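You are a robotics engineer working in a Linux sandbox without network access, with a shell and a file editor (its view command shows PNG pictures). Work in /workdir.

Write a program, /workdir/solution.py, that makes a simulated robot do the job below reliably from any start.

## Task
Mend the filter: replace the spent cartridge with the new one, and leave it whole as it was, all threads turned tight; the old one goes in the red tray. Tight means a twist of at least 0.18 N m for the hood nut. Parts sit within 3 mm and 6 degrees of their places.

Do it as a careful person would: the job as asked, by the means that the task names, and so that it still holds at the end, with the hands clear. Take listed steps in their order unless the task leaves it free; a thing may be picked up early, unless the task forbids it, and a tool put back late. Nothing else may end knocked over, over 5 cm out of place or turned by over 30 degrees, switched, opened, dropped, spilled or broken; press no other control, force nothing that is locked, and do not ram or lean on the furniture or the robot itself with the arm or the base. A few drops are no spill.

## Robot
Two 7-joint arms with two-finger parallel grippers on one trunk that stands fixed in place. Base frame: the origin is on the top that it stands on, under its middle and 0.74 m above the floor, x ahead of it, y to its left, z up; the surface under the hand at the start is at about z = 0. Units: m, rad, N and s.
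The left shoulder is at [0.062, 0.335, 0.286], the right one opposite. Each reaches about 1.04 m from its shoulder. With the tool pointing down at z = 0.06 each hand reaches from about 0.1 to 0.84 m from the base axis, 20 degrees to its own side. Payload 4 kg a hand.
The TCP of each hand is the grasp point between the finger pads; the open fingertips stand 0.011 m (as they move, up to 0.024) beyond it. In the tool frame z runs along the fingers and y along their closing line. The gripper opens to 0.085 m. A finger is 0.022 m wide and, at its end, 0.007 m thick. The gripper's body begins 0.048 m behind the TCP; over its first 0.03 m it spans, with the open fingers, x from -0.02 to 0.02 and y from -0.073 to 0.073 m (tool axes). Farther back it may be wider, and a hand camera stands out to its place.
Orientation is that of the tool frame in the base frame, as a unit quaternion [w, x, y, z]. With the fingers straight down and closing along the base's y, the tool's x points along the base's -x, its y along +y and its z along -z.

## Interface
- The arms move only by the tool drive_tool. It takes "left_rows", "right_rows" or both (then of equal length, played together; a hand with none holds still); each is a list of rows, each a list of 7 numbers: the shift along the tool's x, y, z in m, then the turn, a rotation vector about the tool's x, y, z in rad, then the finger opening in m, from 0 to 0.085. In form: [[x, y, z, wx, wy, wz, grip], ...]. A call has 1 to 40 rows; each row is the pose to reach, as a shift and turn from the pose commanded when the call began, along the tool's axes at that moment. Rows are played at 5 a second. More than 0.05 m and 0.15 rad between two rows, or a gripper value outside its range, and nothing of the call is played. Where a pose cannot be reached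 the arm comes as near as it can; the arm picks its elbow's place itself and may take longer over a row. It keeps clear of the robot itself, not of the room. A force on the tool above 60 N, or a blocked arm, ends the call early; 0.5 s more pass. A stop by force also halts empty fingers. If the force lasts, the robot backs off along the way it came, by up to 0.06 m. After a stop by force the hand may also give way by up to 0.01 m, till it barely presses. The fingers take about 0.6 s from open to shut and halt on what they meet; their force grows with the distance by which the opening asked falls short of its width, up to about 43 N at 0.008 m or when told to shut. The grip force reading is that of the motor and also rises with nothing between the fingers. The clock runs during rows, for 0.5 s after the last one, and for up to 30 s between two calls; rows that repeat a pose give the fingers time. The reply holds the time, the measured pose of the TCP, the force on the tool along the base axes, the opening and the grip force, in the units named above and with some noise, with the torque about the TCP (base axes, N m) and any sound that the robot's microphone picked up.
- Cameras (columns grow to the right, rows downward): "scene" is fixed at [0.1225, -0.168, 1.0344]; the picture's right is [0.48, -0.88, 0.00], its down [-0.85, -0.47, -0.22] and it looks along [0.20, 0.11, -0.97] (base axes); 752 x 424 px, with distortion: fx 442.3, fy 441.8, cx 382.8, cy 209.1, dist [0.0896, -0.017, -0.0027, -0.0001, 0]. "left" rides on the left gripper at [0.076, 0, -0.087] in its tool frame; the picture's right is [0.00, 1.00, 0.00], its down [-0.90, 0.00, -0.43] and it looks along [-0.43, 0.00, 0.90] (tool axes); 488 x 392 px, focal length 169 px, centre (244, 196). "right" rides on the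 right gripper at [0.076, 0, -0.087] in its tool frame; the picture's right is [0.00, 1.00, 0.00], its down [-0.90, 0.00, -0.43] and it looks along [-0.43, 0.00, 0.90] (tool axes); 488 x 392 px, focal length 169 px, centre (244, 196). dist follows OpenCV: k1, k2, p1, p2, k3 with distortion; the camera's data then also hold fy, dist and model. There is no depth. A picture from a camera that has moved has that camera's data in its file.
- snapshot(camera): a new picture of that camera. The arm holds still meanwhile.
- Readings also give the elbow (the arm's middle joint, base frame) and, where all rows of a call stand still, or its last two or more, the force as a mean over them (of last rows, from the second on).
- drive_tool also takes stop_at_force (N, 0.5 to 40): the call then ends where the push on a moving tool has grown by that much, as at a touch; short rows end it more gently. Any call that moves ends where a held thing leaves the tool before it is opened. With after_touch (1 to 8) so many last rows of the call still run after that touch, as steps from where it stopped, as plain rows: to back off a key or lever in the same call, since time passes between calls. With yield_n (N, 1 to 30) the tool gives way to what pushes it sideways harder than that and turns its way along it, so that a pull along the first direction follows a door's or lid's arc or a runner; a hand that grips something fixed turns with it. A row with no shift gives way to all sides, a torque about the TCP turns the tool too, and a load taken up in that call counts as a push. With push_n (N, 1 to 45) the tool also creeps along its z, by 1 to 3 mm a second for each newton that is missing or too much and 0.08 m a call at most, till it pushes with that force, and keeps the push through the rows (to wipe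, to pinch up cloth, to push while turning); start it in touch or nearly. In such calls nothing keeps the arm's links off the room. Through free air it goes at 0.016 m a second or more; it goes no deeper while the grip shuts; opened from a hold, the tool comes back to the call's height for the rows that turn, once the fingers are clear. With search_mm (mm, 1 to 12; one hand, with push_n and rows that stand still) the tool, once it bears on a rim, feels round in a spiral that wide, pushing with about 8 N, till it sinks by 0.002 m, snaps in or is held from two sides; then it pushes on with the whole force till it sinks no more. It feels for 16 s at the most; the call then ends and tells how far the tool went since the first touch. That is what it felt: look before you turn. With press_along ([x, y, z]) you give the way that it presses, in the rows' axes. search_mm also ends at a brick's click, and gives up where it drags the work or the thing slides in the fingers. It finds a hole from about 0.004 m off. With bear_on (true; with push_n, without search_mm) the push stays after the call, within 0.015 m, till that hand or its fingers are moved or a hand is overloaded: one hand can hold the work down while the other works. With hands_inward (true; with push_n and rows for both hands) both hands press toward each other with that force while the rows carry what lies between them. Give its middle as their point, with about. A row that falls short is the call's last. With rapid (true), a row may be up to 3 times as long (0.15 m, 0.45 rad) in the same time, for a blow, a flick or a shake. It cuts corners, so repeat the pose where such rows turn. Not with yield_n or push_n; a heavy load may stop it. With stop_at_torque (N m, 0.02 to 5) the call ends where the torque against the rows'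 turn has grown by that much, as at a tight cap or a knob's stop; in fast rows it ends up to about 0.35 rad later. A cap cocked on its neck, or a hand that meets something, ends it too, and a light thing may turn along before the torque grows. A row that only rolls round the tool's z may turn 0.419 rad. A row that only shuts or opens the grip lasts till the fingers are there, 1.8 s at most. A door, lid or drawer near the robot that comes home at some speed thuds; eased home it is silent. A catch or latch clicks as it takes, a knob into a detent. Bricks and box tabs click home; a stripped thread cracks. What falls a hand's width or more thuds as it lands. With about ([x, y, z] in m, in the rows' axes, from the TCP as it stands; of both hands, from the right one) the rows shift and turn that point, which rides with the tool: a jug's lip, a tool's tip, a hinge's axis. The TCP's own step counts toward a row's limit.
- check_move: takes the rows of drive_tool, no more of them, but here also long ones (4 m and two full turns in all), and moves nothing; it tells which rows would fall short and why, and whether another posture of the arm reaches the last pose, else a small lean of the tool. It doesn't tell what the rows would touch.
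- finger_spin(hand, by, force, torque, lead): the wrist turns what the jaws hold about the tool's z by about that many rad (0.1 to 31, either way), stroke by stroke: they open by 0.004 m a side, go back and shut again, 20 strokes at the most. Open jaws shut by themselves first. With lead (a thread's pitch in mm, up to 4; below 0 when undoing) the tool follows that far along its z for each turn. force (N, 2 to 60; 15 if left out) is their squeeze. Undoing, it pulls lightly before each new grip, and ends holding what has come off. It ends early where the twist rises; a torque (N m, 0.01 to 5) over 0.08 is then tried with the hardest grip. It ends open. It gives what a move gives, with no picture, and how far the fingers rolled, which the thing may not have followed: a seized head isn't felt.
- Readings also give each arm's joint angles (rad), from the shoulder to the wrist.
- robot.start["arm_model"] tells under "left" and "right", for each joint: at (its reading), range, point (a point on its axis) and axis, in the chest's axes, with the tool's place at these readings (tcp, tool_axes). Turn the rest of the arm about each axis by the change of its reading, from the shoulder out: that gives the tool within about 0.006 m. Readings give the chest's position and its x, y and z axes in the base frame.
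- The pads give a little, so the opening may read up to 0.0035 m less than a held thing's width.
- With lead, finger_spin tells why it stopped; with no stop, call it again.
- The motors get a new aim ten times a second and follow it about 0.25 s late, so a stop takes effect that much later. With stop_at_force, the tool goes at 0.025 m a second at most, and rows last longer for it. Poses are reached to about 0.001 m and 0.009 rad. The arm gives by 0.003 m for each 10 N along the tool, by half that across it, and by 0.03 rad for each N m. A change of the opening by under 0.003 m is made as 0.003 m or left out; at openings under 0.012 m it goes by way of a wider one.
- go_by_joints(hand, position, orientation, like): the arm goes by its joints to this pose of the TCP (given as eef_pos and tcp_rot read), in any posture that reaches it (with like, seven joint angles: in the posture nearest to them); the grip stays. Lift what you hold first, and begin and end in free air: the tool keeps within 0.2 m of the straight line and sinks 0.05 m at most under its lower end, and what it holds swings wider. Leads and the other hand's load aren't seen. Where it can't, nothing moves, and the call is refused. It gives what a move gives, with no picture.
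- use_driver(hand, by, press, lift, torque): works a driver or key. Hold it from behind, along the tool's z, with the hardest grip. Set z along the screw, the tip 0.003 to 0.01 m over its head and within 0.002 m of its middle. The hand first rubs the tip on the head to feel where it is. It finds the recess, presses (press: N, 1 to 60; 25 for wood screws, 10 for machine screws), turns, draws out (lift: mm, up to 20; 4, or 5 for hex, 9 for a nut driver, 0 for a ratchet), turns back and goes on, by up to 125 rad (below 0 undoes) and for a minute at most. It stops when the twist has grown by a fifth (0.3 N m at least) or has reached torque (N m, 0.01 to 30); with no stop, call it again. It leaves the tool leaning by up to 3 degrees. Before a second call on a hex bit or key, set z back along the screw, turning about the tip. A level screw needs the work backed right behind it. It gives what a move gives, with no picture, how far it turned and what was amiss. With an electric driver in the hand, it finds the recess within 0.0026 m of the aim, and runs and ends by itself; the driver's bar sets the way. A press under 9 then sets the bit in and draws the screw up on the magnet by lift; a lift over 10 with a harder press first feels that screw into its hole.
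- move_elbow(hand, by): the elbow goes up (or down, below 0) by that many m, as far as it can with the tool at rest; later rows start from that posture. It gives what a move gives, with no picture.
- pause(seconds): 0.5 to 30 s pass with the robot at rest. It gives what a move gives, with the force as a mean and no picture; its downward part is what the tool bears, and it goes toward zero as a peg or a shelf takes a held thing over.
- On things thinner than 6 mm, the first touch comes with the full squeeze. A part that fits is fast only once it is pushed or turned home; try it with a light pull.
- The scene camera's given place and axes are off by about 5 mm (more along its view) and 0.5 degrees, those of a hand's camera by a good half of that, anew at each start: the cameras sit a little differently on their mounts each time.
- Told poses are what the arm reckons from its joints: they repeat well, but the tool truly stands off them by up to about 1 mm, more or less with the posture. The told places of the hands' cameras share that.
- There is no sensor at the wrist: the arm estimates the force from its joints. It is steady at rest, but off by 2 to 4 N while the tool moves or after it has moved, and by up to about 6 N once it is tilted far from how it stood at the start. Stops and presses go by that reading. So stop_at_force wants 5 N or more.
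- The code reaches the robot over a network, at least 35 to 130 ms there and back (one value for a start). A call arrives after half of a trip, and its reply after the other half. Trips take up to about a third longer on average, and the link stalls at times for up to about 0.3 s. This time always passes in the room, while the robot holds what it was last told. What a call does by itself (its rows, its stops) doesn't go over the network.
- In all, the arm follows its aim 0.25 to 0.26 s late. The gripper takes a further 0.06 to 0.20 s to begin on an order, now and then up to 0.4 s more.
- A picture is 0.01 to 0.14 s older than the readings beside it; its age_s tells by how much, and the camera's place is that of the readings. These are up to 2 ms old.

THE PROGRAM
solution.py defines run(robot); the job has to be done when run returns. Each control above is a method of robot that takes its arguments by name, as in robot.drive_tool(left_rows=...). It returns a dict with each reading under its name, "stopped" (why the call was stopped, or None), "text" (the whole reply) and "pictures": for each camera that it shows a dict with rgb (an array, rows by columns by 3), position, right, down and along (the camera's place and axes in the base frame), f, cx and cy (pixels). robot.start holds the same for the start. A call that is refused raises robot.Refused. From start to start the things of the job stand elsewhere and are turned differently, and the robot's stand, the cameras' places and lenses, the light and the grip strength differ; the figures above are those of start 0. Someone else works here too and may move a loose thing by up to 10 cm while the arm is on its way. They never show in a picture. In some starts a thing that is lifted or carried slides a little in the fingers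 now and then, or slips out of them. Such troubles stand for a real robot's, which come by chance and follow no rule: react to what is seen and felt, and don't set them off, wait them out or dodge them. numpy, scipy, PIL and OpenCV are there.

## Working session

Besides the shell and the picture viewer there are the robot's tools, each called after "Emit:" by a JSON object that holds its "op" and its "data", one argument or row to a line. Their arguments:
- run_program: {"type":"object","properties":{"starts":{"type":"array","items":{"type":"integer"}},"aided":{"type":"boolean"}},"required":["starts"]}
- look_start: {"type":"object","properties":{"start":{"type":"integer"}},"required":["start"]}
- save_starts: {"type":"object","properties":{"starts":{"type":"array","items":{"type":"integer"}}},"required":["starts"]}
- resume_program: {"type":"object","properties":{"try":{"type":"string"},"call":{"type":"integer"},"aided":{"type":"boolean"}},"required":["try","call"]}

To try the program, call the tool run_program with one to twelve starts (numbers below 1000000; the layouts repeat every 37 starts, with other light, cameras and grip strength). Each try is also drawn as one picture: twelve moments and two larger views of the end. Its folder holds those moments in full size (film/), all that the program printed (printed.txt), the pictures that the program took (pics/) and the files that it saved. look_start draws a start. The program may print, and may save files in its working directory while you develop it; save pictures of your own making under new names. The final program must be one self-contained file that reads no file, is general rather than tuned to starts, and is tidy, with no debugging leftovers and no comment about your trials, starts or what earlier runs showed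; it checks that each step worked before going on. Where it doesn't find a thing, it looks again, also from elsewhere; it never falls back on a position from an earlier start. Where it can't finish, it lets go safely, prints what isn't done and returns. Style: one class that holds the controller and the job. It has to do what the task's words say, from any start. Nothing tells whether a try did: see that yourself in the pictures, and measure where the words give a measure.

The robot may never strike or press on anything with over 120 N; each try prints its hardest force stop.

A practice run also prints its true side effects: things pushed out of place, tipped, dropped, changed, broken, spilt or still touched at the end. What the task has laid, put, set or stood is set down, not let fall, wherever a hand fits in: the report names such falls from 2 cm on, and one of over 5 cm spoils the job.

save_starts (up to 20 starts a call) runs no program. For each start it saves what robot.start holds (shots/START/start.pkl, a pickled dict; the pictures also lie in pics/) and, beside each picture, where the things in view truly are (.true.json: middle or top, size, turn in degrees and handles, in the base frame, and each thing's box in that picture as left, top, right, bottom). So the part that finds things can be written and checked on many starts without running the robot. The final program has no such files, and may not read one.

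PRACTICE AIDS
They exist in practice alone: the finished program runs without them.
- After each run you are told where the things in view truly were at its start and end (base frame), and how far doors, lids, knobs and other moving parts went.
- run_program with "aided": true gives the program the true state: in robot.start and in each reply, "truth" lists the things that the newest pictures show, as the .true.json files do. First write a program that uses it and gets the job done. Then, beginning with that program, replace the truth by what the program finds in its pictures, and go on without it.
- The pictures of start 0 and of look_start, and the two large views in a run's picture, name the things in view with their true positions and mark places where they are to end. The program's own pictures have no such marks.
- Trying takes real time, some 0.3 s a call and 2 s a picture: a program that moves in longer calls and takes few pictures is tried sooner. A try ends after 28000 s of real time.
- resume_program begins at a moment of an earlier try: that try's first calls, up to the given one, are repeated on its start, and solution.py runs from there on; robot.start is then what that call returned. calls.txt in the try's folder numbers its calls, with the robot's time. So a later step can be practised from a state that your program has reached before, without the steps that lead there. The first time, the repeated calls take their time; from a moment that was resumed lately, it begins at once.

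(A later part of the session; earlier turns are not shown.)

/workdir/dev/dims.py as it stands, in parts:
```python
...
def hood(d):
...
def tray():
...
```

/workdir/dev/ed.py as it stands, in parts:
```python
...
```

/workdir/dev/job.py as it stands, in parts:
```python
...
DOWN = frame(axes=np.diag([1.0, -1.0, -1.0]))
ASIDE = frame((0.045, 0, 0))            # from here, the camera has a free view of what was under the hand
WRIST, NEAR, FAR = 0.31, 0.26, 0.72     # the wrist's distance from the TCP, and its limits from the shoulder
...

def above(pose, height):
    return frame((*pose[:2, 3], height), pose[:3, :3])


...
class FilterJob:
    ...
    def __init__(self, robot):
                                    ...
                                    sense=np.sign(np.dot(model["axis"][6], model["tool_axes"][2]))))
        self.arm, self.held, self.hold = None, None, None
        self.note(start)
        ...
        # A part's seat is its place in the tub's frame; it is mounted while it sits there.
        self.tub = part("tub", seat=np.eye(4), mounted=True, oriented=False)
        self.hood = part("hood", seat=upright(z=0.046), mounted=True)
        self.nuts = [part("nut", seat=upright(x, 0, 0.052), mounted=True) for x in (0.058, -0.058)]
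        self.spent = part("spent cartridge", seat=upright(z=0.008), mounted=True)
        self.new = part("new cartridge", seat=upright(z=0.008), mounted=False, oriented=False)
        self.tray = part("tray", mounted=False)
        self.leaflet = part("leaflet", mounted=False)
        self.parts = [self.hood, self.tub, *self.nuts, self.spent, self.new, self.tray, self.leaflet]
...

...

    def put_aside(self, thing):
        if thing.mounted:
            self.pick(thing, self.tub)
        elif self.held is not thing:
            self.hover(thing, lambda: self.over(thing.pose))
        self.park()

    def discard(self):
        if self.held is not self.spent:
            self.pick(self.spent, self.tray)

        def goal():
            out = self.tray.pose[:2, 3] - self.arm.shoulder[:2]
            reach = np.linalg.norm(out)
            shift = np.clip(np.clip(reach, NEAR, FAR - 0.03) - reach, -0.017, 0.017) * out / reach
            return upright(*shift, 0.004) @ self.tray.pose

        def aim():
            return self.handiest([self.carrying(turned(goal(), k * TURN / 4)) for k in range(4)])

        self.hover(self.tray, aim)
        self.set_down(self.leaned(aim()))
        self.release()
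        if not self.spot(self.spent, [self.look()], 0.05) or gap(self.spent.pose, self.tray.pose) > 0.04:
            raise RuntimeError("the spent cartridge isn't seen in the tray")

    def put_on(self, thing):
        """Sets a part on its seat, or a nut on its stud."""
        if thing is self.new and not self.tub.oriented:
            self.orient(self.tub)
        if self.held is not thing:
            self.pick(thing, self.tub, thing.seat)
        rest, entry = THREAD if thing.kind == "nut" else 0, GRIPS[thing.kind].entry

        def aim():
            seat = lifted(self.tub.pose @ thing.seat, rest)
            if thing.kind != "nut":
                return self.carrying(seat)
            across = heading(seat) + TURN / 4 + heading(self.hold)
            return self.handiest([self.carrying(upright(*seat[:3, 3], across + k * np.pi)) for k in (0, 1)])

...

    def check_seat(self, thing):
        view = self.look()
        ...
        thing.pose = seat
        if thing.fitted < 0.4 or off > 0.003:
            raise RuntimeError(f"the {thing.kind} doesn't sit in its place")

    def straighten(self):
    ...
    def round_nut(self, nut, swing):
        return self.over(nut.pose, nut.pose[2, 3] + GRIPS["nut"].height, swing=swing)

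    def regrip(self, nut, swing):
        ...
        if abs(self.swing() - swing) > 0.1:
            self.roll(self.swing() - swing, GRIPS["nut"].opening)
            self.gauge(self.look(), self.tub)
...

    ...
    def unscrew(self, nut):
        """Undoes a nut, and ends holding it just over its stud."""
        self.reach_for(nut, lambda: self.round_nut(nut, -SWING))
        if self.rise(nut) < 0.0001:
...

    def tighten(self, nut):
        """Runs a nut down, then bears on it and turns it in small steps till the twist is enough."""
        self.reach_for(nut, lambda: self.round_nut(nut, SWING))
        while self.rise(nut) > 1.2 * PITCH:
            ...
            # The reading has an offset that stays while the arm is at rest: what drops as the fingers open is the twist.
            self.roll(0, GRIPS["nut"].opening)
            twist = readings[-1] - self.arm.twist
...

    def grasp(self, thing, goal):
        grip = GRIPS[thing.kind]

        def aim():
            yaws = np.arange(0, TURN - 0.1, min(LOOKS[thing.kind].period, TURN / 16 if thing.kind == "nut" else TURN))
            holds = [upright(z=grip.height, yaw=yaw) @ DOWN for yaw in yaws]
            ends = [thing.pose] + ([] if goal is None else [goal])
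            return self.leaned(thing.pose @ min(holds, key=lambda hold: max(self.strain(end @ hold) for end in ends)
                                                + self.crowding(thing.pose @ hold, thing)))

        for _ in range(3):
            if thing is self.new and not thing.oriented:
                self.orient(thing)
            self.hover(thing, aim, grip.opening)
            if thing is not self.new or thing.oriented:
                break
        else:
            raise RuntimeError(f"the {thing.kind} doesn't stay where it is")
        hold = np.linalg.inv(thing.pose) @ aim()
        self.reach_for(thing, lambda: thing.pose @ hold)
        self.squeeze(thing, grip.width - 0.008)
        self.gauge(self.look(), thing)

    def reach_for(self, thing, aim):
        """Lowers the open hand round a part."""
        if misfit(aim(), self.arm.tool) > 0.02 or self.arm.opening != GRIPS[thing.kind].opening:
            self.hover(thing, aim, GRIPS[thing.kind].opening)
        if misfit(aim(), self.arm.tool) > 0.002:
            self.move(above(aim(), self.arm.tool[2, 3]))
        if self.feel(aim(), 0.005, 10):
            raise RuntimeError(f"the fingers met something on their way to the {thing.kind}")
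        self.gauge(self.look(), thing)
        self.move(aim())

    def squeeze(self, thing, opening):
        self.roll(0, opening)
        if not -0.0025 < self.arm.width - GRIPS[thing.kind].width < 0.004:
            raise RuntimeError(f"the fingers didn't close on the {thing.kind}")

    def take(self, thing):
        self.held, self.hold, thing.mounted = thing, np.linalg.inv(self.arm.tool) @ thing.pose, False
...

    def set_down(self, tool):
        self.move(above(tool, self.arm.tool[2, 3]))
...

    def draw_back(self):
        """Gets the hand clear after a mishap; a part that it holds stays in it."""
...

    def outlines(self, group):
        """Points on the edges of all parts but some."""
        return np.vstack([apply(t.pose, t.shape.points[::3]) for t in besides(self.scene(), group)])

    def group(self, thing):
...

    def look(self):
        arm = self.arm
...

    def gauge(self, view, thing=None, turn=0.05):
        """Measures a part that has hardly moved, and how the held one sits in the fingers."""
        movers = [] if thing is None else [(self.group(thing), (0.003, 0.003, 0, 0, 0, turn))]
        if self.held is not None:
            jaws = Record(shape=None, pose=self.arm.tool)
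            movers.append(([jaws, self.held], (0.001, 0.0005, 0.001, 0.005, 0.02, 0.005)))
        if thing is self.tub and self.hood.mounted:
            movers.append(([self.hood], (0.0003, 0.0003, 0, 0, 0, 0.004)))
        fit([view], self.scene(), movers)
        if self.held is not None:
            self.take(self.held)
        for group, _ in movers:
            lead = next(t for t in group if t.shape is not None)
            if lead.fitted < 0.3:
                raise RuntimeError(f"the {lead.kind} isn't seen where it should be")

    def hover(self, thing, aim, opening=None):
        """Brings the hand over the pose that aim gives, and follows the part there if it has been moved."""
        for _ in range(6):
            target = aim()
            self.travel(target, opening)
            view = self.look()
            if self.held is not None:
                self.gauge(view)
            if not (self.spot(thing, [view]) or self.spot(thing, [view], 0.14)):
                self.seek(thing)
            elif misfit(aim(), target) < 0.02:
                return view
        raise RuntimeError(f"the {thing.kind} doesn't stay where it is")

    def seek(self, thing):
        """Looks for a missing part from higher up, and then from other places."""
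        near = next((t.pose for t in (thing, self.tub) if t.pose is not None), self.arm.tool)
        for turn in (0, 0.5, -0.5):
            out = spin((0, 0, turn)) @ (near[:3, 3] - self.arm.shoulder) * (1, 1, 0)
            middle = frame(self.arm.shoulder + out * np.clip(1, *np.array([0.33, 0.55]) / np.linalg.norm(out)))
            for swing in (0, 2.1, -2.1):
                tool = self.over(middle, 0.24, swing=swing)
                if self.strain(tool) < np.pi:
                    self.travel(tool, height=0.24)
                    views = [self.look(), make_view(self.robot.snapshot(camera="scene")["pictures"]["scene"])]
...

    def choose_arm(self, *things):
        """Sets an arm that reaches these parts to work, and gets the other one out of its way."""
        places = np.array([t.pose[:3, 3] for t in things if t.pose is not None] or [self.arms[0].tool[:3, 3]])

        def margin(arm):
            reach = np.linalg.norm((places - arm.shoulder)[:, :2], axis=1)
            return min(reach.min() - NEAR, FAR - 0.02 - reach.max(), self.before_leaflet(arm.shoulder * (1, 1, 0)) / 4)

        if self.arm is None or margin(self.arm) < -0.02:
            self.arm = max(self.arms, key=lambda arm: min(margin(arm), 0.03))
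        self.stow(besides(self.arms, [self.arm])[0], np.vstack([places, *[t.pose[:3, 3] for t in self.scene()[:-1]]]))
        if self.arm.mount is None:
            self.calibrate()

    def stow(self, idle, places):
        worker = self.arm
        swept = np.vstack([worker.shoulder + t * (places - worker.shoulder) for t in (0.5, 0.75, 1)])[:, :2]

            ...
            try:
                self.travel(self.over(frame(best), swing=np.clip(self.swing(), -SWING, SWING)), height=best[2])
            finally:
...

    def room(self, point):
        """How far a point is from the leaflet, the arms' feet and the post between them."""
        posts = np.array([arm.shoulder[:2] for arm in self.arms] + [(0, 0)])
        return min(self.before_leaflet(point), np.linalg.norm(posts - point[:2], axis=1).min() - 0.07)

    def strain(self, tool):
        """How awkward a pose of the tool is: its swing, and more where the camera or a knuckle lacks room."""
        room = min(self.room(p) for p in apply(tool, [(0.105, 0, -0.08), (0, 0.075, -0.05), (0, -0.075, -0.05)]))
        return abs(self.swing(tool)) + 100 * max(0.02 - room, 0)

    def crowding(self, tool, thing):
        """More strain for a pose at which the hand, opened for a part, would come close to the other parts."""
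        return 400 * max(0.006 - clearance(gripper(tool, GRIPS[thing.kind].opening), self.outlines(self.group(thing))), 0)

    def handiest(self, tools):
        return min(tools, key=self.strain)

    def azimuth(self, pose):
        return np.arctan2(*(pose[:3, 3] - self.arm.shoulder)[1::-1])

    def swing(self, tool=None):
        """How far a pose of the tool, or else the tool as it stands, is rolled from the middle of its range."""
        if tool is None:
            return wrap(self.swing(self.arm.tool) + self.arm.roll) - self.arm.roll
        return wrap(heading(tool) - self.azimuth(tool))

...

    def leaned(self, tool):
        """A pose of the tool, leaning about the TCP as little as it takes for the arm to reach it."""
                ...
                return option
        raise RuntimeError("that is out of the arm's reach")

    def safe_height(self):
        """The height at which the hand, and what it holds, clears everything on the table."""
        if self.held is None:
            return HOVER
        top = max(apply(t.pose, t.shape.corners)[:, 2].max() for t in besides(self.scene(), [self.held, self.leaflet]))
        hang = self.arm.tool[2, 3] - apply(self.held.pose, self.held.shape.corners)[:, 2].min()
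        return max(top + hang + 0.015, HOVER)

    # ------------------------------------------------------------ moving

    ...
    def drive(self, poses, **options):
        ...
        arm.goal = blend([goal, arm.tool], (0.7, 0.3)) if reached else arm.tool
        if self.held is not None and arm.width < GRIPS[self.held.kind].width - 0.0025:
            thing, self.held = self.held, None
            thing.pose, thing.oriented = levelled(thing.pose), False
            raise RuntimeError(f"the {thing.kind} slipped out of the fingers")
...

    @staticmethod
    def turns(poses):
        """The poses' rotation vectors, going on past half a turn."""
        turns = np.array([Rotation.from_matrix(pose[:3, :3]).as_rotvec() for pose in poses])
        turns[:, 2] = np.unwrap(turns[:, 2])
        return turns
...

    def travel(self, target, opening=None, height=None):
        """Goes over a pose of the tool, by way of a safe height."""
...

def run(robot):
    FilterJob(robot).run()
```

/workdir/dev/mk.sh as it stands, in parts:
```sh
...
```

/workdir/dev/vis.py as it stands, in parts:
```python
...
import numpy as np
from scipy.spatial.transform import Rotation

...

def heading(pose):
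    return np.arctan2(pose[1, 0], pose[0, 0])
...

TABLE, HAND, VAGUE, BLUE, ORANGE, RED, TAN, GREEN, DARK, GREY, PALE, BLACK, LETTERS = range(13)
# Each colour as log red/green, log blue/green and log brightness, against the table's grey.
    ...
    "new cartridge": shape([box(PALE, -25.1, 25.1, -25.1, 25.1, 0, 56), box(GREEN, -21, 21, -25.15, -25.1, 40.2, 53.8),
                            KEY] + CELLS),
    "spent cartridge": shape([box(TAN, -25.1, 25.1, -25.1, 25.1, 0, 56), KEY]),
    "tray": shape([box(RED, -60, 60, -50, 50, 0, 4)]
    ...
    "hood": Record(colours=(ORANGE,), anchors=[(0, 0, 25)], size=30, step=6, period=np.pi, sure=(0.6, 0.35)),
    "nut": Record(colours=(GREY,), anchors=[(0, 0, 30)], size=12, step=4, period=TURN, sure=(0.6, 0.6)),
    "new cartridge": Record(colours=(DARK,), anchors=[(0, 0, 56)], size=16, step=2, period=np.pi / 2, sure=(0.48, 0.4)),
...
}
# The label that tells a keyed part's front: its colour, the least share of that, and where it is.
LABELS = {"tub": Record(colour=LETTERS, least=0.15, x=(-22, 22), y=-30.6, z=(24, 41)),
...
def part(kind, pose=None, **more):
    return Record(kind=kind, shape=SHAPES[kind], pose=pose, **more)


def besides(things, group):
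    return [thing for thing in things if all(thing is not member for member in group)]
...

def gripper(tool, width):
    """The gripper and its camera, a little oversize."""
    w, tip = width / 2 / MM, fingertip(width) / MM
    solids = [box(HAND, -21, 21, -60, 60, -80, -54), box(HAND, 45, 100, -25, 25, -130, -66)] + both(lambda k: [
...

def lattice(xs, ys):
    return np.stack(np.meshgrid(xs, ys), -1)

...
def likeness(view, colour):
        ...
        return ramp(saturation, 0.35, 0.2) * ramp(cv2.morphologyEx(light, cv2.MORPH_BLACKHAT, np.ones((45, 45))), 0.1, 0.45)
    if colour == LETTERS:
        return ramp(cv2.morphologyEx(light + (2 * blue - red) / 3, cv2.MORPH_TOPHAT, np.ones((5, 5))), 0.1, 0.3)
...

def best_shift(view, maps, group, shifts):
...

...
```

View /workdir/dev/a.png

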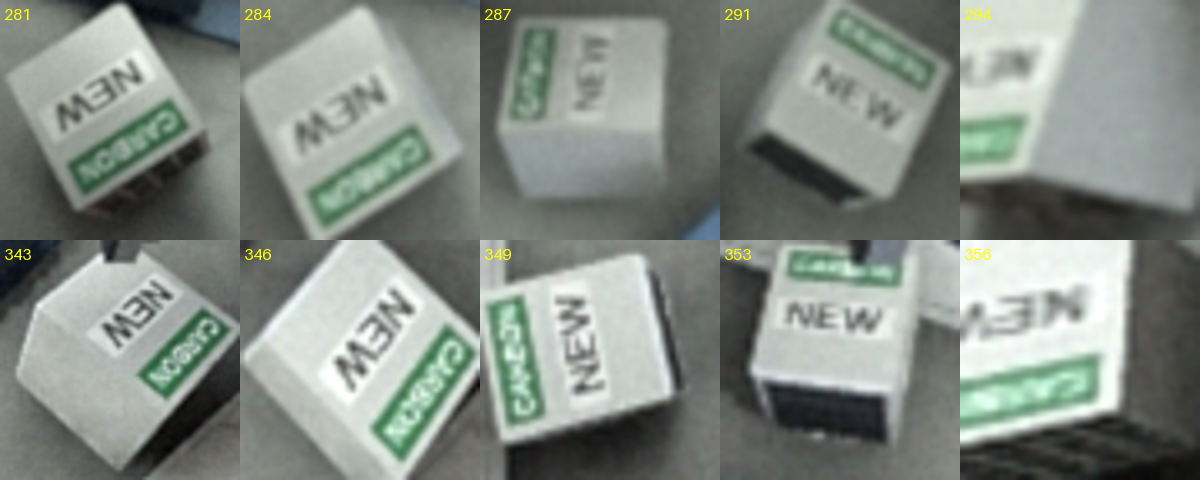

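```bash
cd /workdir && cp dev/vis.py dev/vis_v2.py && cp dev/job.py dev/job_v2.py && cat > dev/e1.py <<'E'
import sys; sys.path.insert(0,'/workdir/dev')
from ed import *
V='/workdir/dev/vis.py'
edit(V,
'''def heading(pose):''','''def slant(pose):
    """How far a pose's z axis leans from the vertical, be it up or down."""
    return np.arccos(min(abs(pose[2, 2]), 1))


def heading(pose):''',
'''TABLE, HAND, VAGUE, BLUE, ORANGE, RED, TAN, GREEN, DARK, GREY, PALE, BLACK, LETTERS = range(13)''',
'''TABLE, HAND, VAGUE, BLUE, ORANGE, RED, TAN, GREEN, DARK, GREY, PALE, BLACK, LETTERS, BRIGHT = range(14)''',
'''                            KEY] + CELLS),
    "spent cartridge": shape([box(TAN, -25.1, 25.1, -25.1, 25.1, 0, 56), KEY]),''',
'''                            box(DARK, -22, 22, -22, 22, -0.05, 0), KEY] + CELLS),
    "spent cartridge": shape([box(TAN, -25.1, 25.1, -25.1, 25.1, 0, 56), box(VAGUE, -22, 22, -22, 22, -0.05, 0), KEY]),''',
'''period=TURN, sure=(0.6, 0.6)),''','''period=TURN, sure=(0.45, 0.6)),''',
'''def besides(things, group):''','''def lowest(thing, pose):
    return apply(pose, thing.shape.corners)[:, 2].min()


def besides(things, group):''',
'''def gripper(tool, width):
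    """The gripper and its camera, a little oversize."""
    w, tip''','''def gripper(tool, width):
    """The gripper and its camera, a little oversize."""
    w, tip''',
'''    if colour == LETTERS:''','''    if colour == BRIGHT:
        return ramp(cv2.morphologyEx(light, cv2.MORPH_TOPHAT, np.ones((71, 71))), 0.15, 0.45) * ramp(saturation, 0.25, 0.15)
    if colour == LETTERS:''')
between(V,'def best_shift(','def label_share(','''def colour_maps(view, colours, screens):
    layers = [open_pixels(view, screens)] + [cv2.GaussianBlur(likeness(view, c), (0, 0), 0.7) for c in colours]
    return Record(view=view, colours=colours, image=np.dstack(layers).astype(np.float32))


def agreement(maps, group, shifts):
    """How well the colours of a group of parts agree with a picture's, for each of some shifts of the group."""
    corners = project(maps.view, np.vstack([apply(t.pose, t.shape.corners) for t in group]))
    low, high = corners.min(0), corners.max(0)
    bare = group[0].shape is GRID
    margin = 0 if bare else 0.15 * (high - low).max()
    hit = cast(maps.view, group, lattice(*np.linspace(low - margin, high + margin, 26).T).reshape(-1, 2))
    if BRIGHT in maps.colours:
        hit.colour = np.where(hit.colour == TABLE, TABLE, np.where((hit.colour == PALE) & (hit.normal[:, 2] > 0.6), BRIGHT, VAGUE))
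    used = (hit.colour != VAGUE) & ~(bare & (hit.colour == TABLE))
    if used.sum() < 20:
        return np.zeros(len(shifts))
    seen = sample(maps.image, project(maps.view, hit.point[used] + shifts[:, None]))
    weight = seen[..., 0]
    total = weight.sum(1, keepdims=True) + 1e-6
    scores = 0
    for k, colour in enumerate(maps.colours):
        wanted = (hit.colour[used] == colour) | ((colour == GREY) & (hit.colour[used] == BLACK))
        a, b = (x - (weight * x).sum(1, keepdims=True) / total for x in (wanted[None], seen[..., k + 1]))
        spread = ((weight * a * a).sum(1) + 1e-6) * ((weight * b * b).sum(1) + 0.004 * total[:, 0])
        scores = scores + (weight * a * b).sum(1) / np.sqrt(spread) * ramp(weight @ wanted / max(wanted.sum(), 1), 0.1, 0.6)
    return scores / len(maps.colours)


def blobs(all_maps, looks, height, centre, radius, count):
    """The places at a height and near a centre where a patch of the first colour stands out."""
    cell = max(0.0015, 0.5 * looks.step * MM)
    span = np.arange(-radius, radius, cell)
    places = np.dstack([lattice(centre[0] + span, centre[1] + span), np.full((len(span),) * 2, height)])
    seen = np.array([sample(maps.image, project(maps.view, places)) for maps in all_maps])
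    plan = seen[..., 1]
    if all_maps[0].colours[0] == DARK:
        plan = np.array([cv2.morphologyEx(-layer, cv2.MORPH_TOPHAT, np.ones((5, 5))) for layer in plan])
    plan = (plan * seen[..., 0]).sum(0) / np.maximum(seen[..., 0].sum(0), (len(all_maps) + 1) / 2)
    sigma = 0.7 * looks.size * MM / cell
    peak = cv2.GaussianBlur(plan, (0, 0), sigma) - cv2.GaussianBlur(plan, (0, 0), 2 * sigma)
    tops = np.argwhere((peak == cv2.dilate(peak, np.ones((int(2 * sigma) | 1,) * 2))) & (peak > 0.008))
    return [places[i, j] for i, j in sorted(tops, key=lambda ij: -peak[tuple(ij)])[:count]]


def search(view, group, screens, centre=None, radius=0.0):
    """The likeliest poses on the table for the first of a group of parts, each with its likeness.

    It is sought within the radius of the centre, or else right around where it is thought to be."""
    lead = group[0]
    looks = LOOKS[lead.kind]
    colours = list(dict.fromkeys(c for t in group if t is lead or t.kind == "tub" for c in LOOKS[t.kind].colours))
    maps = colour_maps(view, colours, screens)
    rides = [(GRID if t.kind == "new cartridge" and t is lead else t.shape, np.linalg.inv(lead.pose) @ t.pose) for t in group]
    span = np.arange(-4, 5) if looks.step > 3 else np.arange(-8, 9)
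    steps = lattice(span, span, [0]).reshape(-1, 3) * looks.step * MM

    def best(poses, shifts):
        scores = np.array([agreement(maps, [Record(shape=body, pose=pose @ ride) for body, ride in rides], shifts) for pose in poses])
        i, j = np.unravel_index(scores.argmax(), scores.shape)
        return scores[i, j], frame(shifts[j]) @ poses[i]

    def polish(pose, scale):
        return best([turned(pose, yaw * scale) for yaw in yaws(0.25, 0.12)], steps * scale)

    def yaws(most, step):
        return [0] if lead.kind == "nut" else np.arange(-int(most / step), int(most / step) + 1) * step

    starts = [polish(lead.pose, 1.0)[1]] if centre is None else []
    for anchor in np.array(looks.anchors) * MM if centre is not None else ():
        poses = [turned(lead.pose, yaw) for yaw in yaws(looks.period / 2 + 0.08, 0.16)]
        for blob in blobs([maps], looks, apply(lead.pose, anchor)[2], centre, radius, 6):
            starts.append(best([frame(blob - apply(pose, anchor)) @ pose for pose in poses], steps)[1])
    found = sorted((polish(polish(pose, 0.5)[1], 0.2) for pose in starts), key=lambda r: -r[0])[:3]
    return found + ([best([lead.pose], np.zeros((1, 3)))] if centre is None else [])


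def search_fallen(views, thing, screens, centre, radius):
    """The likeliest poses, in any attitude and at any height, for a part that has fallen near a centre."""
    colour, size = FALLEN[thing.kind]
    all_maps = [colour_maps(view, [colour], view.screens + screens) for view in views]
    middle = frame((0, 0, thing.shape.corners[:, 2].max() / 2))
    steps = lattice(*[np.arange(-2, 3)] * 3).reshape(-1, 3) * size * MM / 4
    chance = np.random.default_rng(0)

    def best(pose, scale):
        """Shifts a pose of the part's middle to where it agrees best."""
        foot = pose @ np.linalg.inv(middle)
        shifts = steps * scale + (0, 0, max(-lowest(thing, foot), 0))
        shifts = shifts[shifts[:, 2] >= -lowest(thing, foot) - MM]
        scores = np.mean([agreement(maps, [Record(shape=thing.shape, pose=frame(shifts[0]) @ foot)], shifts - shifts[0])
                          for maps in all_maps], 0)
        return scores.max(), frame(shifts[scores.argmax()]) @ pose

    def climb(found, count, scale):
        for _ in range(count):
            found = max(found, best(found[1] @ frame(axes=spin(chance.normal(0, 0.3 * scale, 3))), scale), key=lambda r: r[0])
        return found

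    attitudes = [spin((0, 0, yaw)) @ spin((tip, 0, 0)) for tip in (0, np.pi / 2, np.pi) for yaw in np.arange(0, TURN, 0.4)]
    attitudes += list(Rotation.random(40, random_state=0).as_matrix())
    places = [blob for height in (0.02, 0.06) for blob in blobs(all_maps, Record(size=size, step=4), height, centre, radius, 2)]
    found = [best(frame(blob, axes), 1.0) for blob in places for axes in attitudes]
    for keep, count, scale in ((12, 8, 0.6), (6, 12, 0.3), (3, 15, 0.12)):
        found = [climb(one, count, scale) for one in sorted(found, key=lambda r: -r[0])[:keep]]
    return [(score, pose @ np.linalg.inv(middle)) for score, pose in found]


def face_up(views, thing, pose):
    """The ways of turning a cartridge within its outline that are worth trying."""
    middle = frame((0, 0, 0.028))
    poses = [pose @ middle @ frame(axes=axes) @ np.linalg.inv(middle) for axes in Rotation.create_group("O").as_matrix()]
    if thing.kind == "spent cartridge":
        return sorted(poses, key=lambda pose: -round(pose[2, 2], 6))[:12:4]
    all_maps = [colour_maps(view, [DARK, GREEN], view.screens) for view in views]
    return [max(poses, key=lambda pose: sum(agreement(maps, [part(thing.kind, pose)], np.zeros((1, 3)))[0] for maps in all_maps))]


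''')
edit(V,'''def lattice(xs, ys):
    return np.stack(np.meshgrid(xs, ys), -1)''','''def lattice(*spans):
    return np.stack(np.meshgrid(*spans), -1)''',
'''# The label that tells''','''# The colour that tells a fallen part, and the size of that patch.
FALLEN = {"hood": (ORANGE, 30), "nut": (GREY, 14), "new cartridge": (BRIGHT, 26), "spent cartridge": (TAN, 26)}
# The label that tells''')

J='/workdir/dev/job.py'
between(J,'ASIDE = frame','def above(','''ASIDE = frame((0.045, 0, 0))            # from here, the camera has a free view of what was under the empty hand
BEHIND = frame((-0.075, 0, 0))          # and from here, of what was under the part in the hand
SHORT = frame((0, 0, -0.035))           # from here on, the fingers go straight along their length
WRIST, NEAR, FAR = 0.31, 0.26, 0.72     # the wrist's distance from the TCP, and its limits from the shoulder
SWING = 0.75 * np.pi                    # how far the hand rolls to either side; at 0 its camera points outward
HOVER = 0.14                            # the empty hand clears the filter at this height
LEVEL = (0.01, 0.01, 0, 0, 0, 0.1)      # how a part that stands on the table may be off
LOOSE = (0.004,) * 3 + (0.1,) * 3       # and one that has fallen
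PITCH, THREAD = 0.001, 0.006            # the thread's pitch, and how far a nut runs on it
TIGHT, MARGIN = 0.18, 0.07              # the twist that counts as tight, and how much more is asked for
BEARING = 15                            # the push on a nut that keeps the filter from turning along
ENTRY = {"nut": 0.008, "hood": 0.02, "new cartridge": 0.038}  # how far a part goes down over its studs or into the tub


def grips(sides, width, jaws, ends, keep_upright=True):
    """Ways to take a part: from each of its like sides, with the fingers leaning by the given degrees from straight down
    and ending at the given place (mm). `rest` is how the part is then laid down, as nearly upright as may be."""
    width, jaws = width * MM, np.array(jaws, float)
    opening = min(1.2 * width + 0.009, 0.082)
    hand = gripper(np.eye(4), opening).shape
    found = []
    for lean, end in ends.items():
        along, down = (spin((-np.radians(angle), 0, 0)) @ (0, 0, -1) for angle in (lean, lean // 90 * 90))
        rest = frame(axes=[jaws, np.cross(jaws, down), -down]) if lean >= 90 else np.eye(4)
        detour = 3.5 * np.radians(lean) if keep_upright else 2.0 * (lean % 90 > 0)
        for yaw in np.arange(sides) * TURN / sides:
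            for y in (jaws, -jaws):
                pose = frame(np.array(end) * MM - fingertip(width) * along, np.c_[np.cross(y, along), y, along])
                found.append(Record(pose=upright(yaw=yaw) @ pose, rest=rest @ upright(yaw=-yaw), lean=lean, detour=detour,
                                    width=width, opening=opening, hand=hand))
    return found


ROUND_CARTRIDGE = {0: (0, 0, 40), 45: (0, 8, 36), 90: (0, 10, 28), 135: (0, 8, 20), 180: (0, 0, 16)}
GRIPS = {"nut": grips(12, 24, (1, 0, 0), {0: (0, 0, 26.4), 45: (0, -2.8, 32.2), 90: (0, -5, 35)})
         + grips(12, 15.5, (1, 0, 0), {135: (0, -2.8, 15.8), 180: (0, 0, 17)}),
         "hood": grips(1, 62, (0, 1, 0), {0: (0, 0, 7.7), 180: (0, 0, 16)})
         + grips(2, 62, (1, 0, 0), {45: (0, 13, 12), 90: (0, 14, 13), 135: (0, 18, 19)}),
         "new cartridge": grips(4, 50, (1, 0, 0), ROUND_CARTRIDGE) + grips(4, 56, (0, 0, 1), {90: (0, 10, 28)}),
         "spent cartridge": grips(4, 50, (1, 0, 0), ROUND_CARTRIDGE, False) + grips(4, 56, (0, 0, 1), {90: (0, 10, 28)}, False)}
NUT_GRIP = GRIPS["nut"][0]


''')
E
python dev/e1.py && python - <<'E'
import sys; sys.path.insert(0,'/workdir/dev')
exec(open('/workdir/dev/vis.py').read()+open('/workdir/dev/job.py').read())
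np.set_printoptions(suppress=True,precision=3,linewidth=200)
for k,G in GRIPS.items():
    seen=set()
    for g in G:
        t=g.rest@g.pose; z=-lowest(part(k),g.rest)
        key=(g.lean,g.width,round(t[2,0],2))
        if key in seen: continue
        seen.add(key)
        print(k,g.lean,g.width,'det',round(np.linalg.det(g.rest[:3,:3]),2),round(np.linalg.det(g.pose[:3,:3]),2),'tcp',g.pose[:3,3],'up',g.rest[2,:3],'tool z,x',t[2,2].round(2),t[2,0].round(2),'handlow %.1f'%((apply(t,g.hand.corners)[:,2].min()+z)*1e3), 'self %.1f'%(clearance(Record(shape=g.hand,pose=g.pose),SHAPES[k].points)*1e3))
E
```

```text
nut 0 0.024 det 1.0 1.0 tcp [0.   0.   0.05] up [0. 0. 1.] tool z,x -1.0 0.0 handlow 26.7 self 6.3
nut 45 0.024 det 1.0 1.0 tcp [0.    0.014 0.049] up [0. 0. 1.] tool z,x -0.71 -0.71 handlow 23.9 self 6.3
nut 45 0.024 det 1.0 1.0 tcp [0.    0.014 0.049] up [0. 0. 1.] tool z,x -0.71 0.71 handlow 23.9 self 6.3
nut 90 0.024 det 1.0 1.0 tcp [0.    0.019 0.035] up [0. 1. 0.] tool z,x -1.0 0.0 handlow 7.8 self 6.3
nut 135 0.0155 det 1.0 1.0 tcp [ 0.     0.014 -0.001] up [0. 1. 0.] tool z,x -0.71 -0.71 handlow 1.0 self 3.5
nut 135 0.0155 det 1.0 1.0 tcp [ 0.     0.014 -0.001] up [0. 1. 0.] tool z,x -0.71 0.71 handlow 1.0 self 3.5
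nut 180 0.0155 det 1.0 1.0 tcp [ 0.     0.    -0.007] up [ 0.  0. -1.] tool z,x -1.0 0.0 handlow 23.7 self 6.0
hood 0 0.062 det 1.0 1.0 tcp [0.    0.    0.026] up [0. 0. 1.] tool z,x -1.0 0.0 handlow 13.2 self 10.2
hood 180 0.062 det 1.0 1.0 tcp [ 0.     0.    -0.002] up [ 0.  0. -1.] tool z,x -1.0 0.0 handlow 29.6 self 10.2
hood 45 0.062 det 1.0 1.0 tcp [0.    0.026 0.025] up [0. 0. 1.] tool z,x -0.71 -0.71 handlow 0.9 self 10.2
hood 45 0.062 det 1.0 1.0 tcp [0.    0.026 0.025] up [0. 0. 1.] tool z,x -0.71 0.71 handlow 7.4 self 10.2
hood 90 0.062 det 1.0 1.0 tcp [0.    0.032 0.013] up [0. 1. 0.] tool z,x -1.0 0.0 handlow 50.3 self 10.2
hood 135 0.062 det 1.0 1.0 tcp [0.    0.031 0.006] up [0. 1. 0.] tool z,x -0.71 -0.71 handlow 37.7 self 3.6
hood 135 0.062 det 1.0 1.0 tcp [0.    0.031 0.006] up [0. 1. 0.] tool z,x -0.71 0.71 handlow 44.2 self 3.6
new cartridge 0 0.05 det 1.0 1.0 tcp [0.    0.    0.061] up [0. 0. 1.] tool z,x -1.0 0.0 handlow 43.6 self 9.4
new cartridge 45 0.05 det 1.0 1.0 tcp [0.    0.023 0.051] up [0. 0. 1.] tool z,x -0.71 -0.71 handlow 26.8 self 9.4
new cartridge 45 0.05 det 1.0 1.0 tcp [0.    0.023 0.051] up [0. 0. 1.] tool z,x -0.71 0.71 handlow 30.1 self 9.4
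new cartridge 90 0.05 det 1.0 1.0 tcp [0.    0.031 0.028] up [0. 1. 0.] tool z,x -1.0 0.0 handlow 38.7 self 9.4
new cartridge 135 0.05 det 1.0 1.0 tcp [0.    0.023 0.005] up [0. 1. 0.] tool z,x -0.71 -0.71 handlow 23.9 self 9.4
new cartridge 135 0.05 det 1.0 1.0 tcp [0.    0.023 0.005] up [0. 1. 0.] tool z,x -0.71 0.71 handlow 27.2 self 9.4
new cartridge 180 0.05 det 1.0 1.0 tcp [ 0.     0.    -0.005] up [ 0.  0. -1.] tool z,x -1.0 0.0 handlow 43.6 self 9.4
new cartridge 90 0.056 det 1.0 1.0 tcp [0.    0.03  0.028] up [0. 1. 0.] tool z,x -1.0 0.0 handlow 39.9 self 10.0
spent cartridge 0 0.05 det 1.0 1.0 tcp [0.    0.    0.061] up [0. 0. 1.] tool z,x -1.0 0.0 handlow 43.6 self 9.4
spent cartridge 45 0.05 det 1.0 1.0 tcp [0.    0.023 0.051] up [0. 0. 1.] tool z,x -0.71 -0.71 handlow 26.8 self 9.4
spent cartridge 45 0.05 det 1.0 1.0 tcp [0.    0.023 0.051] up [0. 0. 1.] tool z,x -0.71 0.71 handlow 30.1 self 9.4
spent cartridge 90 0.05 det 1.0 1.0 tcp [0.    0.031 0.028] up [0. 1. 0.] tool z,x -1.0 0.0 handlow 38.7 self 9.4
spent cartridge 135 0.05 det 1.0 1.0 tcp [0.    0.023 0.005] up [0. 1. 0.] tool z,x -0.71 -0.71 handlow 23.8 self 9.4
spent cartridge 135 0.05 det 1.0 1.0 tcp [0.    0.023 0.005] up [0. 1. 0.] tool z,x -0.71 0.71 handlow 27.2 self 9.4
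spent cartridge 180 0.05 det 1.0 1.0 tcp [ 0.     0.    -0.005] up [ 0.  0. -1.] tool z,x -1.0 0.0 handlow 43.6 self 9.4
spent cartridge 90 0.056 det 1.0 1.0 tcp [0.    0.03  0.028] up [0. 1. 0.] tool z,x -1.0 0.0 handlow 39.8 self 10.0
```

```bash
cd /workdir && cat > dev/e2.py <<'E'
import sys; sys.path.insert(0,'/workdir/dev')
from ed import *
J='/workdir/dev/job.py'; V='/workdir/dev/vis.py'
edit(V,'''    return Record(kind=kind, shape=SHAPES[kind], pose=pose, **more)''','''    return Record(kind=kind, shape=SHAPES[kind], pose=pose, **{"mounted": False, "fallen": False, "oriented": False, **more})''')
edit(J,'45: (0, 13, 12)','45: (0, 15, 15)',
'''        self.arm, self.held, self.hold = None, None, None''','''        self.arm, self.held, self.hold, self.grip = None, None, None, None''',
'''mounted=True, oriented=False)
        self.hood''','''mounted=True)
        self.hood''',
'''seat=upright(z=0.008), mounted=False, oriented=False)
        self.tray = part("tray", mounted=False)
        self.leaflet = part("leaflet", mounted=False)''','''seat=upright(z=0.008))
        self.tray = part("tray")
        self.leaflet = part("leaflet")''')
between(J,'    def put_aside(self','    def check_seat(','''    def put_aside(self, thing):
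        if thing.mounted:
            self.pick(thing, self.tub)
        self.stand_up(thing)

    def stand_up(self, thing):
        """Leaves a part standing on the table; one that has fallen over is righted a quarter turn at a time."""
        for _ in range(7):
            self.park()
            if thing.fallen:
                self.locate(thing)
            if not thing.fallen:
                return
            self.pick(thing, thing)
        raise RuntimeError(f"the {thing.kind} doesn't come to stand upright")

    def discard(self):
        if self.held is not self.spent:
            if self.spent.fallen:
                self.locate(self.spent)
            self.pick(self.spent, self.tray)

        def aim():
            out = self.tray.pose[:2, 3] - self.arm.shoulder[:2]
            reach = np.linalg.norm(out)
            shift = np.clip(np.clip(reach, NEAR, FAR - 0.03) - reach, -0.017, 0.017) * out / reach
            return self.handiest([self.laying(turned(upright(*shift, 0.004) @ self.tray.pose, k * TURN / 4)) for k in range(4)])

        self.hover(self.tray, aim)
        self.travel(aim())
        self.set_down(aim())
        if self.spent.pose[2, 2] > 0.9:
            self.spent.fallen = not self.spot(self.spent, [self.look()], 0.05)
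        if self.spent.fallen:
            self.locate(self.spent)
        if np.abs(apply(np.linalg.inv(self.tray.pose), self.middle(self.spent))).max() > 0.042:
            raise RuntimeError("the spent cartridge isn't in the tray")

    def put_on(self, thing):
        """Sets a part on its seat, or a nut on its stud."""
        if thing is self.new and not self.tub.oriented:
            self.park()
            self.orient(self.tub)
        if self.held is not thing or thing.fallen:
            self.stand_up(thing)
            self.pick(thing, self.tub, thing.seat)
        rest, entry = THREAD if thing.kind == "nut" else 0, ENTRY[thing.kind]

        def aim():
            seat = lifted(self.tub.pose @ thing.seat, rest)
            if thing.kind != "nut":
                return self.carrying(seat)
            across = heading(seat) + TURN / 4 + heading(self.hold)
            return self.handiest([self.carrying(upright(*seat[:3, 3], across + k * np.pi)) for k in (0, 1)])

        self.hover(self.tub, aim)
        if thing is self.new and not self.tub.oriented:
            raise RuntimeError("the tub has been moved")
        self.travel(aim())
        self.gauge(self.look(), self.tub, 0.003)
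        for k in range(6):
            self.move(lifted(aim(), entry + 0.006), step=0.012)
            self.gauge(self.look(), self.tub, 0.003)
            probe = frame(spin((0, 0, 2.4 * k)) @ (0.0006 * (k > 1), 0, 0)) @ aim()
            self.move(lifted(probe, entry + 0.003))
            if self.bear_down(probe):
                break
            self.move(lifted(self.arm.tool, 0.005), step=0.003)
        else:
            raise RuntimeError(f"the {thing.kind} doesn't go into its place")
        thing.mounted, self.held = True, None
        thing.pose = lifted(self.tub.pose @ thing.seat, rest)
        self.release()
        self.check_seat(thing)

''')
edit(J,'''        if thing.fitted < 0.4 or off > 0.003:
''','''        if thing.fitted < 0.4 or off > 0.003:
            thing.mounted, thing.fallen = False, True
''',
'''nut.pose[2, 3] + GRIPS["nut"].height''','''nut.pose[2, 3] + NUT_GRIP.pose[2, 3]''',
'''self.roll(self.swing() - swing, GRIPS["nut"].opening)''','''self.roll(self.swing() - swing, NUT_GRIP.opening)''',
'''self.roll(0, GRIPS["nut"].opening)''','''self.roll(0, NUT_GRIP.opening)''',
'''        self.reach_for(nut, lambda: self.round_nut(nut, -SWING))''','''        self.grip = NUT_GRIP
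        self.reach_for(nut, lambda: self.round_nut(nut, -SWING))''',
'''        self.reach_for(nut, lambda: self.round_nut(nut, SWING))''','''        self.grip = NUT_GRIP
        self.reach_for(nut, lambda: self.round_nut(nut, SWING))''')
between(J,'    def grasp(self','    def take(','''    def grasp(self, thing, goal):
        """Closes the fingers on a part, in a way that also suits the pose it is to be brought to."""
        def cost(grip):
            there = 0 if goal is None else self.strain(goal @ grip.pose) - self.strain(thing.pose @ grip.pose)
            return self.awkwardness(thing, thing.pose, grip) + max(there, 0)

        def aim():
            self.grip = min((grip for grip in GRIPS[thing.kind] if thing.fallen or grip.lean == 0), key=cost)
            return self.leaned(thing.pose @ self.grip.pose)

        for _ in range(3):
            if thing is self.new and not (thing.oriented or thing.fallen):
                self.orient(thing)
            self.hover(thing, aim, True)
            if thing is not self.new or thing.oriented or thing.fallen:
                break
        else:
            raise RuntimeError(f"the {thing.kind} doesn't stay where it is")
        hold = np.linalg.inv(thing.pose) @ aim()
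        self.reach_for(thing, lambda: thing.pose @ hold)
        self.squeeze(thing, self.grip.width - 0.008)
        self.gauge(self.look(), thing)

    def reach_for(self, thing, aim):
        """Lowers the open hand round a part."""
        if misfit(aim(), self.arm.tool) > 0.02 or self.arm.opening != self.grip.opening:
            self.hover(thing, aim, True)
        if misfit(aim() @ SHORT, self.arm.tool) > 0.002:
            self.move(above(aim() @ SHORT, self.arm.tool[2, 3]))
        for short in (SHORT, np.eye(4)):
            if self.feel(aim() @ short, 0.005, 10):
                raise RuntimeError(f"the fingers met something on their way to the {thing.kind}")
            self.gauge(self.look(), thing)
        self.move(aim())

    def squeeze(self, thing, opening):
        self.roll(0, opening)
        if not -0.0025 < self.arm.width - self.grip.width < 0.0055:
            raise RuntimeError(f"the fingers didn't close on the {thing.kind}")

''')
between(J,'    def set_down(self','    def draw_back(','''    def laying(self, ground):
        """The tool's pose that lays the held part down, as its grip allows, at a pose on a level surface."""
        rest = ground @ self.grip.rest
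        rest[:2, 3] -= self.middle(self.held, rest)[:2] - ground[:2, 3]
        tool = self.leaned(self.carrying(rest), strict=False)
        return lifted(tool, ground[2, 3] - lowest(self.held, tool @ self.hold))

    def set_down(self, tool):
        thing = self.held
        if self.feel(lifted(tool, 0.008), 0.005, 10) or not self.bear_down(tool):
            raise RuntimeError(f"the {thing.kind} didn't come to rest where it should")
        self.release()
        thing.fallen = self.grip.lean >= 90
        if not thing.fallen:
            thing.pose = levelled(thing.pose, max(lowest(thing, thing.pose), 0) * (thing is self.spent))

    def release(self):
        self.held = None
        if self.arm.opening < self.arm.width - 0.001:
            self.roll(0, min(self.arm.width + 0.016, 0.085))
        if slant(self.arm.tool) > 0.3 and self.arm.tool[2, 3] < HOVER - 0.01:
            self.move(self.arm.tool @ SHORT, step=0.015)
        self.move(above(self.arm.tool, max(self.arm.tool[2, 3], HOVER)), step=0.015)

    def park(self):
        """Lays the held part on a free spot of the table, so that it can be taken again."""
        thing = self.held
        if thing is None:
            return

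        def cost(ground):
            tool = self.laying(ground)
            later = [self.awkwardness(thing, tool @ self.hold, grip) for grip in GRIPS[thing.kind] if self.grip.lean >= 90]
            return self.strain(tool) + self.crowding(tool, self.grip, thing) + min(later, default=0) + 10 * gap(ground, self.tub.pose)

        ground = min((upright(*spot, 0, k * TURN / 12) for spot in self.free_spots(thing) for k in range(12)), key=cost)
        self.bad_spots.append(ground[:2, 3])
        self.travel(self.laying(ground))
        self.gauge(self.look())
        self.set_down(self.laying(ground))
        self.bad_spots.pop()
        if not thing.fallen and not self.spot(thing, [self.look()]):
            thing.fallen = True

    def free_spots(self, thing):
        """A few bare places near the filter, with as much room as may be for a part and for the hand that takes it."""
        wanted = {"nut": 0.06, "hood": 0.095}.get(thing.kind, 0.08) + 0.03 * (self.grip.lean > 0)
        span = np.arange(-0.4, 0.4, 0.005)
        places = lattice(span, span) + self.tub.pose[:2, 3]
        free = np.any([bare_table(view, places) for view in self.surveyed], 0)
        clear = cv2.distanceTransform(free.astype(np.uint8), cv2.DIST_L2, 5)[::3, ::3].ravel() * 0.005
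        places = places[::3, ::3].reshape(-1, 2)
        near = KDTree(self.outlines([thing])[:, :2]).query(places)[0]
        room = np.minimum.reduce([clear + 0.02, near, [self.room(np.r_[p, 0]) for p in places]])
        reach = np.linalg.norm(places - self.arm.shoulder[:2], axis=1)
        cost = np.linalg.norm(places - self.tub.pose[:2, 3], axis=1) + 10 * np.maximum(wanted - room, 0)
        good = (room > 0.04) & (reach > NEAR + 0.03) & (reach < FAR - 0.04) & (places[:, 0] > 0.1)
        spots = []
        for spot in places[good][np.argsort(cost[good])]:
            if len(spots) < (4 if self.grip.lean else 1) and all(np.linalg.norm(spot - p) > 0.05 for p in spots + self.bad_spots):
                spots.append(spot)
        if not spots:
            raise RuntimeError(f"there is no free spot for the {thing.kind}")
        return spots

''')
edit(V,'from scipy.spatial.transform','from scipy.spatial import KDTree\nfrom scipy.spatial.transform')
edit(J,'''    def look(self):''','''    @staticmethod
    def middle(thing, pose=None):
        return apply(thing.pose if pose is None else pose, (0, 0, thing.shape.corners[:, 2].max() / 2))

    def look(self):''')
between(J,'    def gauge(self','    def seek(','''    def gauge(self, view, thing=None, turn=0.05):
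        """Measures a part that has hardly moved, and how the held one sits in the fingers, in which it may have slid."""
        if self.held is not None:
            results = []
            for pose in [lifted(self.held.pose, -drop) for drop in (0, 0.003, 0.006, 0.009)]:
                self.held.pose, jaws = pose, Record(shape=None, pose=self.arm.tool)
                fit([view], self.scene(), [([jaws, self.held], (0.001, 0.0005, 0.001, 0.005, 0.02, 0.005))])
                results.append((self.held.fitted - 0.02 * len(results), self.held.pose))
            self.held.fitted, self.held.pose = max(results, key=lambda r: r[0])
            if self.held.fitted < 0.3:
                raise RuntimeError(f"the {self.held.kind} isn't seen in the fingers")
            self.take(self.held)
        if thing is not None:
            group = self.group(thing)
            movers = [(group, np.array(LOOSE) / 3 if thing.fallen else (0.003, 0.003, 0, 0, 0, turn))]
            if thing is self.tub and self.hood.mounted:
                movers.append(([self.hood], (0.0003, 0.0003, 0, 0, 0, 0.004)))
            fit([view], self.scene(), movers)
            if group[0].fitted < 0.3:
                raise RuntimeError(f"the {group[0].kind} isn't seen where it should be")

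    def hover(self, thing, aim, opened=False):
        """Brings the hand over the pose that aim gives, and follows the part there if it has been moved."""
        for _ in range(4):
            target = aim()
            if opened:
                self.arm.opening = self.grip.opening
            self.travel(target if self.held is None else self.outlook(target))
            if thing.fallen:
                return None
            view = self.look()
            if self.held is not None:
                self.gauge(view)
            if self.spot(thing, [view]) or self.spot(thing, [view], 0.14):
                if misfit(aim(), target) < 0.02:
                    return view
            elif thing.mounted or thing is self.tray:
                self.seek(thing)
            else:
                thing.fallen = True
                raise RuntimeError(f"the {thing.kind} no longer stands where it stood")
        raise RuntimeError(f"the {thing.kind} doesn't stay where it is")

    def outlook(self, tool):
        """A pose from which the camera sees the place that the held part hides at a pose of the tool."""
        options = [self.over(tool, tool[2, 3], yaw=heading(tool) + yaw) @ BEHIND for yaw in (0, 1.5, -1.5)]
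        return min(options, key=lambda option: self.strain(option) + abs(wrap(heading(option) - heading(tool))))

    def locate(self, thing):
        """Finds how a part lies that may have fallen, from pictures taken all round it."""
        self.draw_back()
        last = centre = self.middle(thing)
        others, found = besides(self.scene(), [thing]), False
        for k in range(9):
            tools = [self.over(frame(centre), 0.165, swing=swing) @ ASIDE for swing in np.linspace(1, -1, 4) * SWING]
            views = []
            for tool in tools[::1 if self.swing() > 0 else -1]:
                if self.strain(tool) < 8:
                    self.arm.opening = 0.085
                    self.travel(tool, 0.165)
                    views.append(self.look())
            if len(views) > 1 and self.make_out(thing, views, others, centre, 0.06 if found else 0.15):
                if found or np.linalg.norm((self.middle(thing) - centre)[:2]) < 0.05:
                    break
                centre, found = self.middle(thing), True
            else:
                centre, found = last + spin((0, 0, 2.4 * k)) @ (0.15, 0, 0), False
        else:
            raise RuntimeError(f"the {thing.kind} isn't to be found")
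        thing.oriented = False
        if thing.pose[2, 2] > 0.997 and thing.pose[2, 3] < 0.002:
            thing.pose, thing.fallen = levelled(thing.pose), False

    def make_out(self, thing, views, others, centre, radius):
        """Sets a fallen part to the pose that suits some pictures best, and tells whether that is convincing."""
        record, best = 0.0, thing.pose
        for score, pose in search_fallen(views, thing, besides(others, [self.tub, self.hood, self.tray]), centre, radius):
            for thing.pose in face_up(views, thing, pose) if "cartridge" in thing.kind else [pose]:
                fit(views, self.scene(), [([thing], LOOSE)])
                if score > 0.4 and thing.fitted > 0.45 and score + thing.fitted > record:
                    record, best = score + thing.fitted, thing.pose
        if thing.kind == "nut":
            best = best @ upright(yaw=-np.arctan2(best[2, 0], best[2, 1]))
        thing.pose = best
        return record > 0

''')
edit(J,'self.travel(tool, height=0.24)','self.travel(tool, 0.24)','swing=np.clip(self.swing(), -SWING, SWING)), height=best[2])','swing=np.clip(self.swing(), -SWING, SWING)), best[2])')
between(J,'    def choose_arm(self','    def stow(','''    def choose_arm(self, *things):
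        """Sets an arm that reaches these parts to work, and gets the other one out of its way."""
        things = [thing for thing in things if thing.pose is not None]
        places = np.array([thing.pose[:3, 3] for thing in things] or [self.arms[0].tool[:3, 3]])
        slack = np.array([0.07 * (thing is self.tray) for thing in things] or [0])

        def margin(arm):
            reach = np.linalg.norm((places - arm.shoulder)[:, :2], axis=1)
            return min(*(reach + slack - NEAR), *(FAR - 0.02 + slack - reach), self.before_leaflet(arm.shoulder * (1, 1, 0)) / 4)

        if self.arm is None or margin(self.arm) < -0.04:
            self.arm = max(self.arms, key=lambda arm: min(margin(arm), 0.03))
        self.stow(besides(self.arms, [self.arm])[0], np.vstack([places, *[t.pose[:3, 3] for t in self.scene()[:-1]]]))
        if self.arm.mount is None:
            self.calibrate()

''')
between(J,'    def room(self','    def handiest(','''    def room(self, point):
        """How far a point is from the leaflet, the arms' feet and the post between them."""
        posts = np.array([arm.shoulder[:2] for arm in self.arms] + [(0, 0)])
        return min(self.before_leaflet(point), np.linalg.norm(posts - point[:2], axis=1).min() - 0.07)

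    def strain(self, tool):
        """How awkward a pose of the tool is: its swing, and more where the arm lacks reach or the hand lacks room."""
        points = apply(tool, [(0.105, 0, -0.08), (0, 0.075, -0.05), (0, -0.075, -0.05), (0, 0, -WRIST)])
        room = min(min(self.room(point), point[2]) - girth for point, girth in zip(points, (0.02, 0.02, 0.02, 0.07)))
        reach, swing = np.linalg.norm(points[3] - self.arm.shoulder), abs(self.swing(tool))
        return swing + 10 * max(swing + np.sin(slant(tool)) - 2.5, 0) + 150 * max(-room, 0) + 40 * max(NEAR - reach, reach - FAR, 0)

    def crowding(self, tool, grip, thing):
        """More strain for a pose at which the hand, opened for a part, would come close to the other parts or the table."""
        free = clearance(Record(shape=grip.hand, pose=tool), self.outlines(self.group(thing), tool))
        return 500 * (max(0.007 - free, 0) + max(-apply(tool, grip.hand.corners)[:, 2].min(), 0))

    def awkwardness(self, thing, pose, grip):
        """How ill a grip suits a part at a pose."""
        tool = pose @ grip.pose
        if tool[2, 2] > -0.55:
            return np.inf
        return self.strain(tool) + self.crowding(tool, grip, thing) + grip.detour

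''')
edit(J,'''    def outlines(self, group):
        """Points on the edges of all parts but some."""
        return np.vstack([apply(t.pose, t.shape.points[::3]) for t in besides(self.scene(), group)])
''','''    def outlines(self, group, around=None):
        """Points on the edges of all parts but some; only the nearest ones, if a pose is given."""
        points = np.vstack([apply(t.pose, t.shape.points[::3]) for t in besides(self.scene(), group)])
        return points if around is None else points[np.argsort(np.linalg.norm(points - around[:3, 3], axis=1))[:600]]
''',
'''    def leaned(self, tool):''','''    def leaned(self, tool, strict=True):''',
'''        raise RuntimeError("that is out of the arm's reach")''','''        if strict:
            raise RuntimeError("that is out of the arm's reach")
        return tool''',
'''GRIPS[self.held.kind].width - 0.0025:
            thing, self.held = self.held, None
            thing.pose, thing.oriented = levelled(thing.pose), False''','''self.grip.width - 0.0025:
            thing, self.held = self.held, None
            thing.pose, thing.fallen = levelled(thing.pose), True''')
between(J,'    def safe_height(self','    # ------------------------------------------------------------ moving','''    def safe_height(self):
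        """The height at which the hand, and what it holds, clears everything on the table."""
        top = max([apply(t.pose, t.shape.corners)[:, 2].max() for t in besides(self.scene(), [self.held, self.leaflet])] + [0])
        hang = 0.025
        if self.held is not None:
            hang = max(self.arm.tool[2, 3] - lowest(self.held, self.held.pose), -lowest(self.held, DOWN @ self.hold))
        return max(top + hang + 0.02, HOVER)

''')
between(J,'    def travel(self','def run(robot)','''    def travel(self, target, height=0.0):
        """Goes over a pose of the tool, by way of a safe height and round the arm's own foot."""
        height = max(self.safe_height(), height)
        if self.arm.tool[2, 3] < height - 0.005:
            self.move(self.leaned(above(self.arm.tool, height)), step=0.02)
        halfway = ((self.arm.tool + target)[:3, 3] / 2 - self.arm.shoulder) * (1, 1, 0)
        if np.linalg.norm(halfway) < NEAR and abs(wrap(self.azimuth(target) - self.azimuth(self.arm.tool))) > 0.8:
            way = frame(self.arm.shoulder + halfway / np.linalg.norm(halfway) * (NEAR + 0.04))
            self.move(self.over(way, self.arm.tool[2, 3], swing=(self.swing() + self.swing(target)) / 2))
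        if self.arm.tool[2, 3] > height + 0.03:
            self.move(self.leaned(above(target, self.arm.tool[2, 3])))
        self.move(self.leaned(above(target, height)), step=0.04 if self.held is None else 0.03)


''')
E
python dev/e2.py && dev/mk.sh && python dev/undef.py
```

```text
1386 solution.py
undefined set()
undefined attr set()
unused {'run'} {'__init__'}
long [303, 348, 958, 1033, 1255]
```

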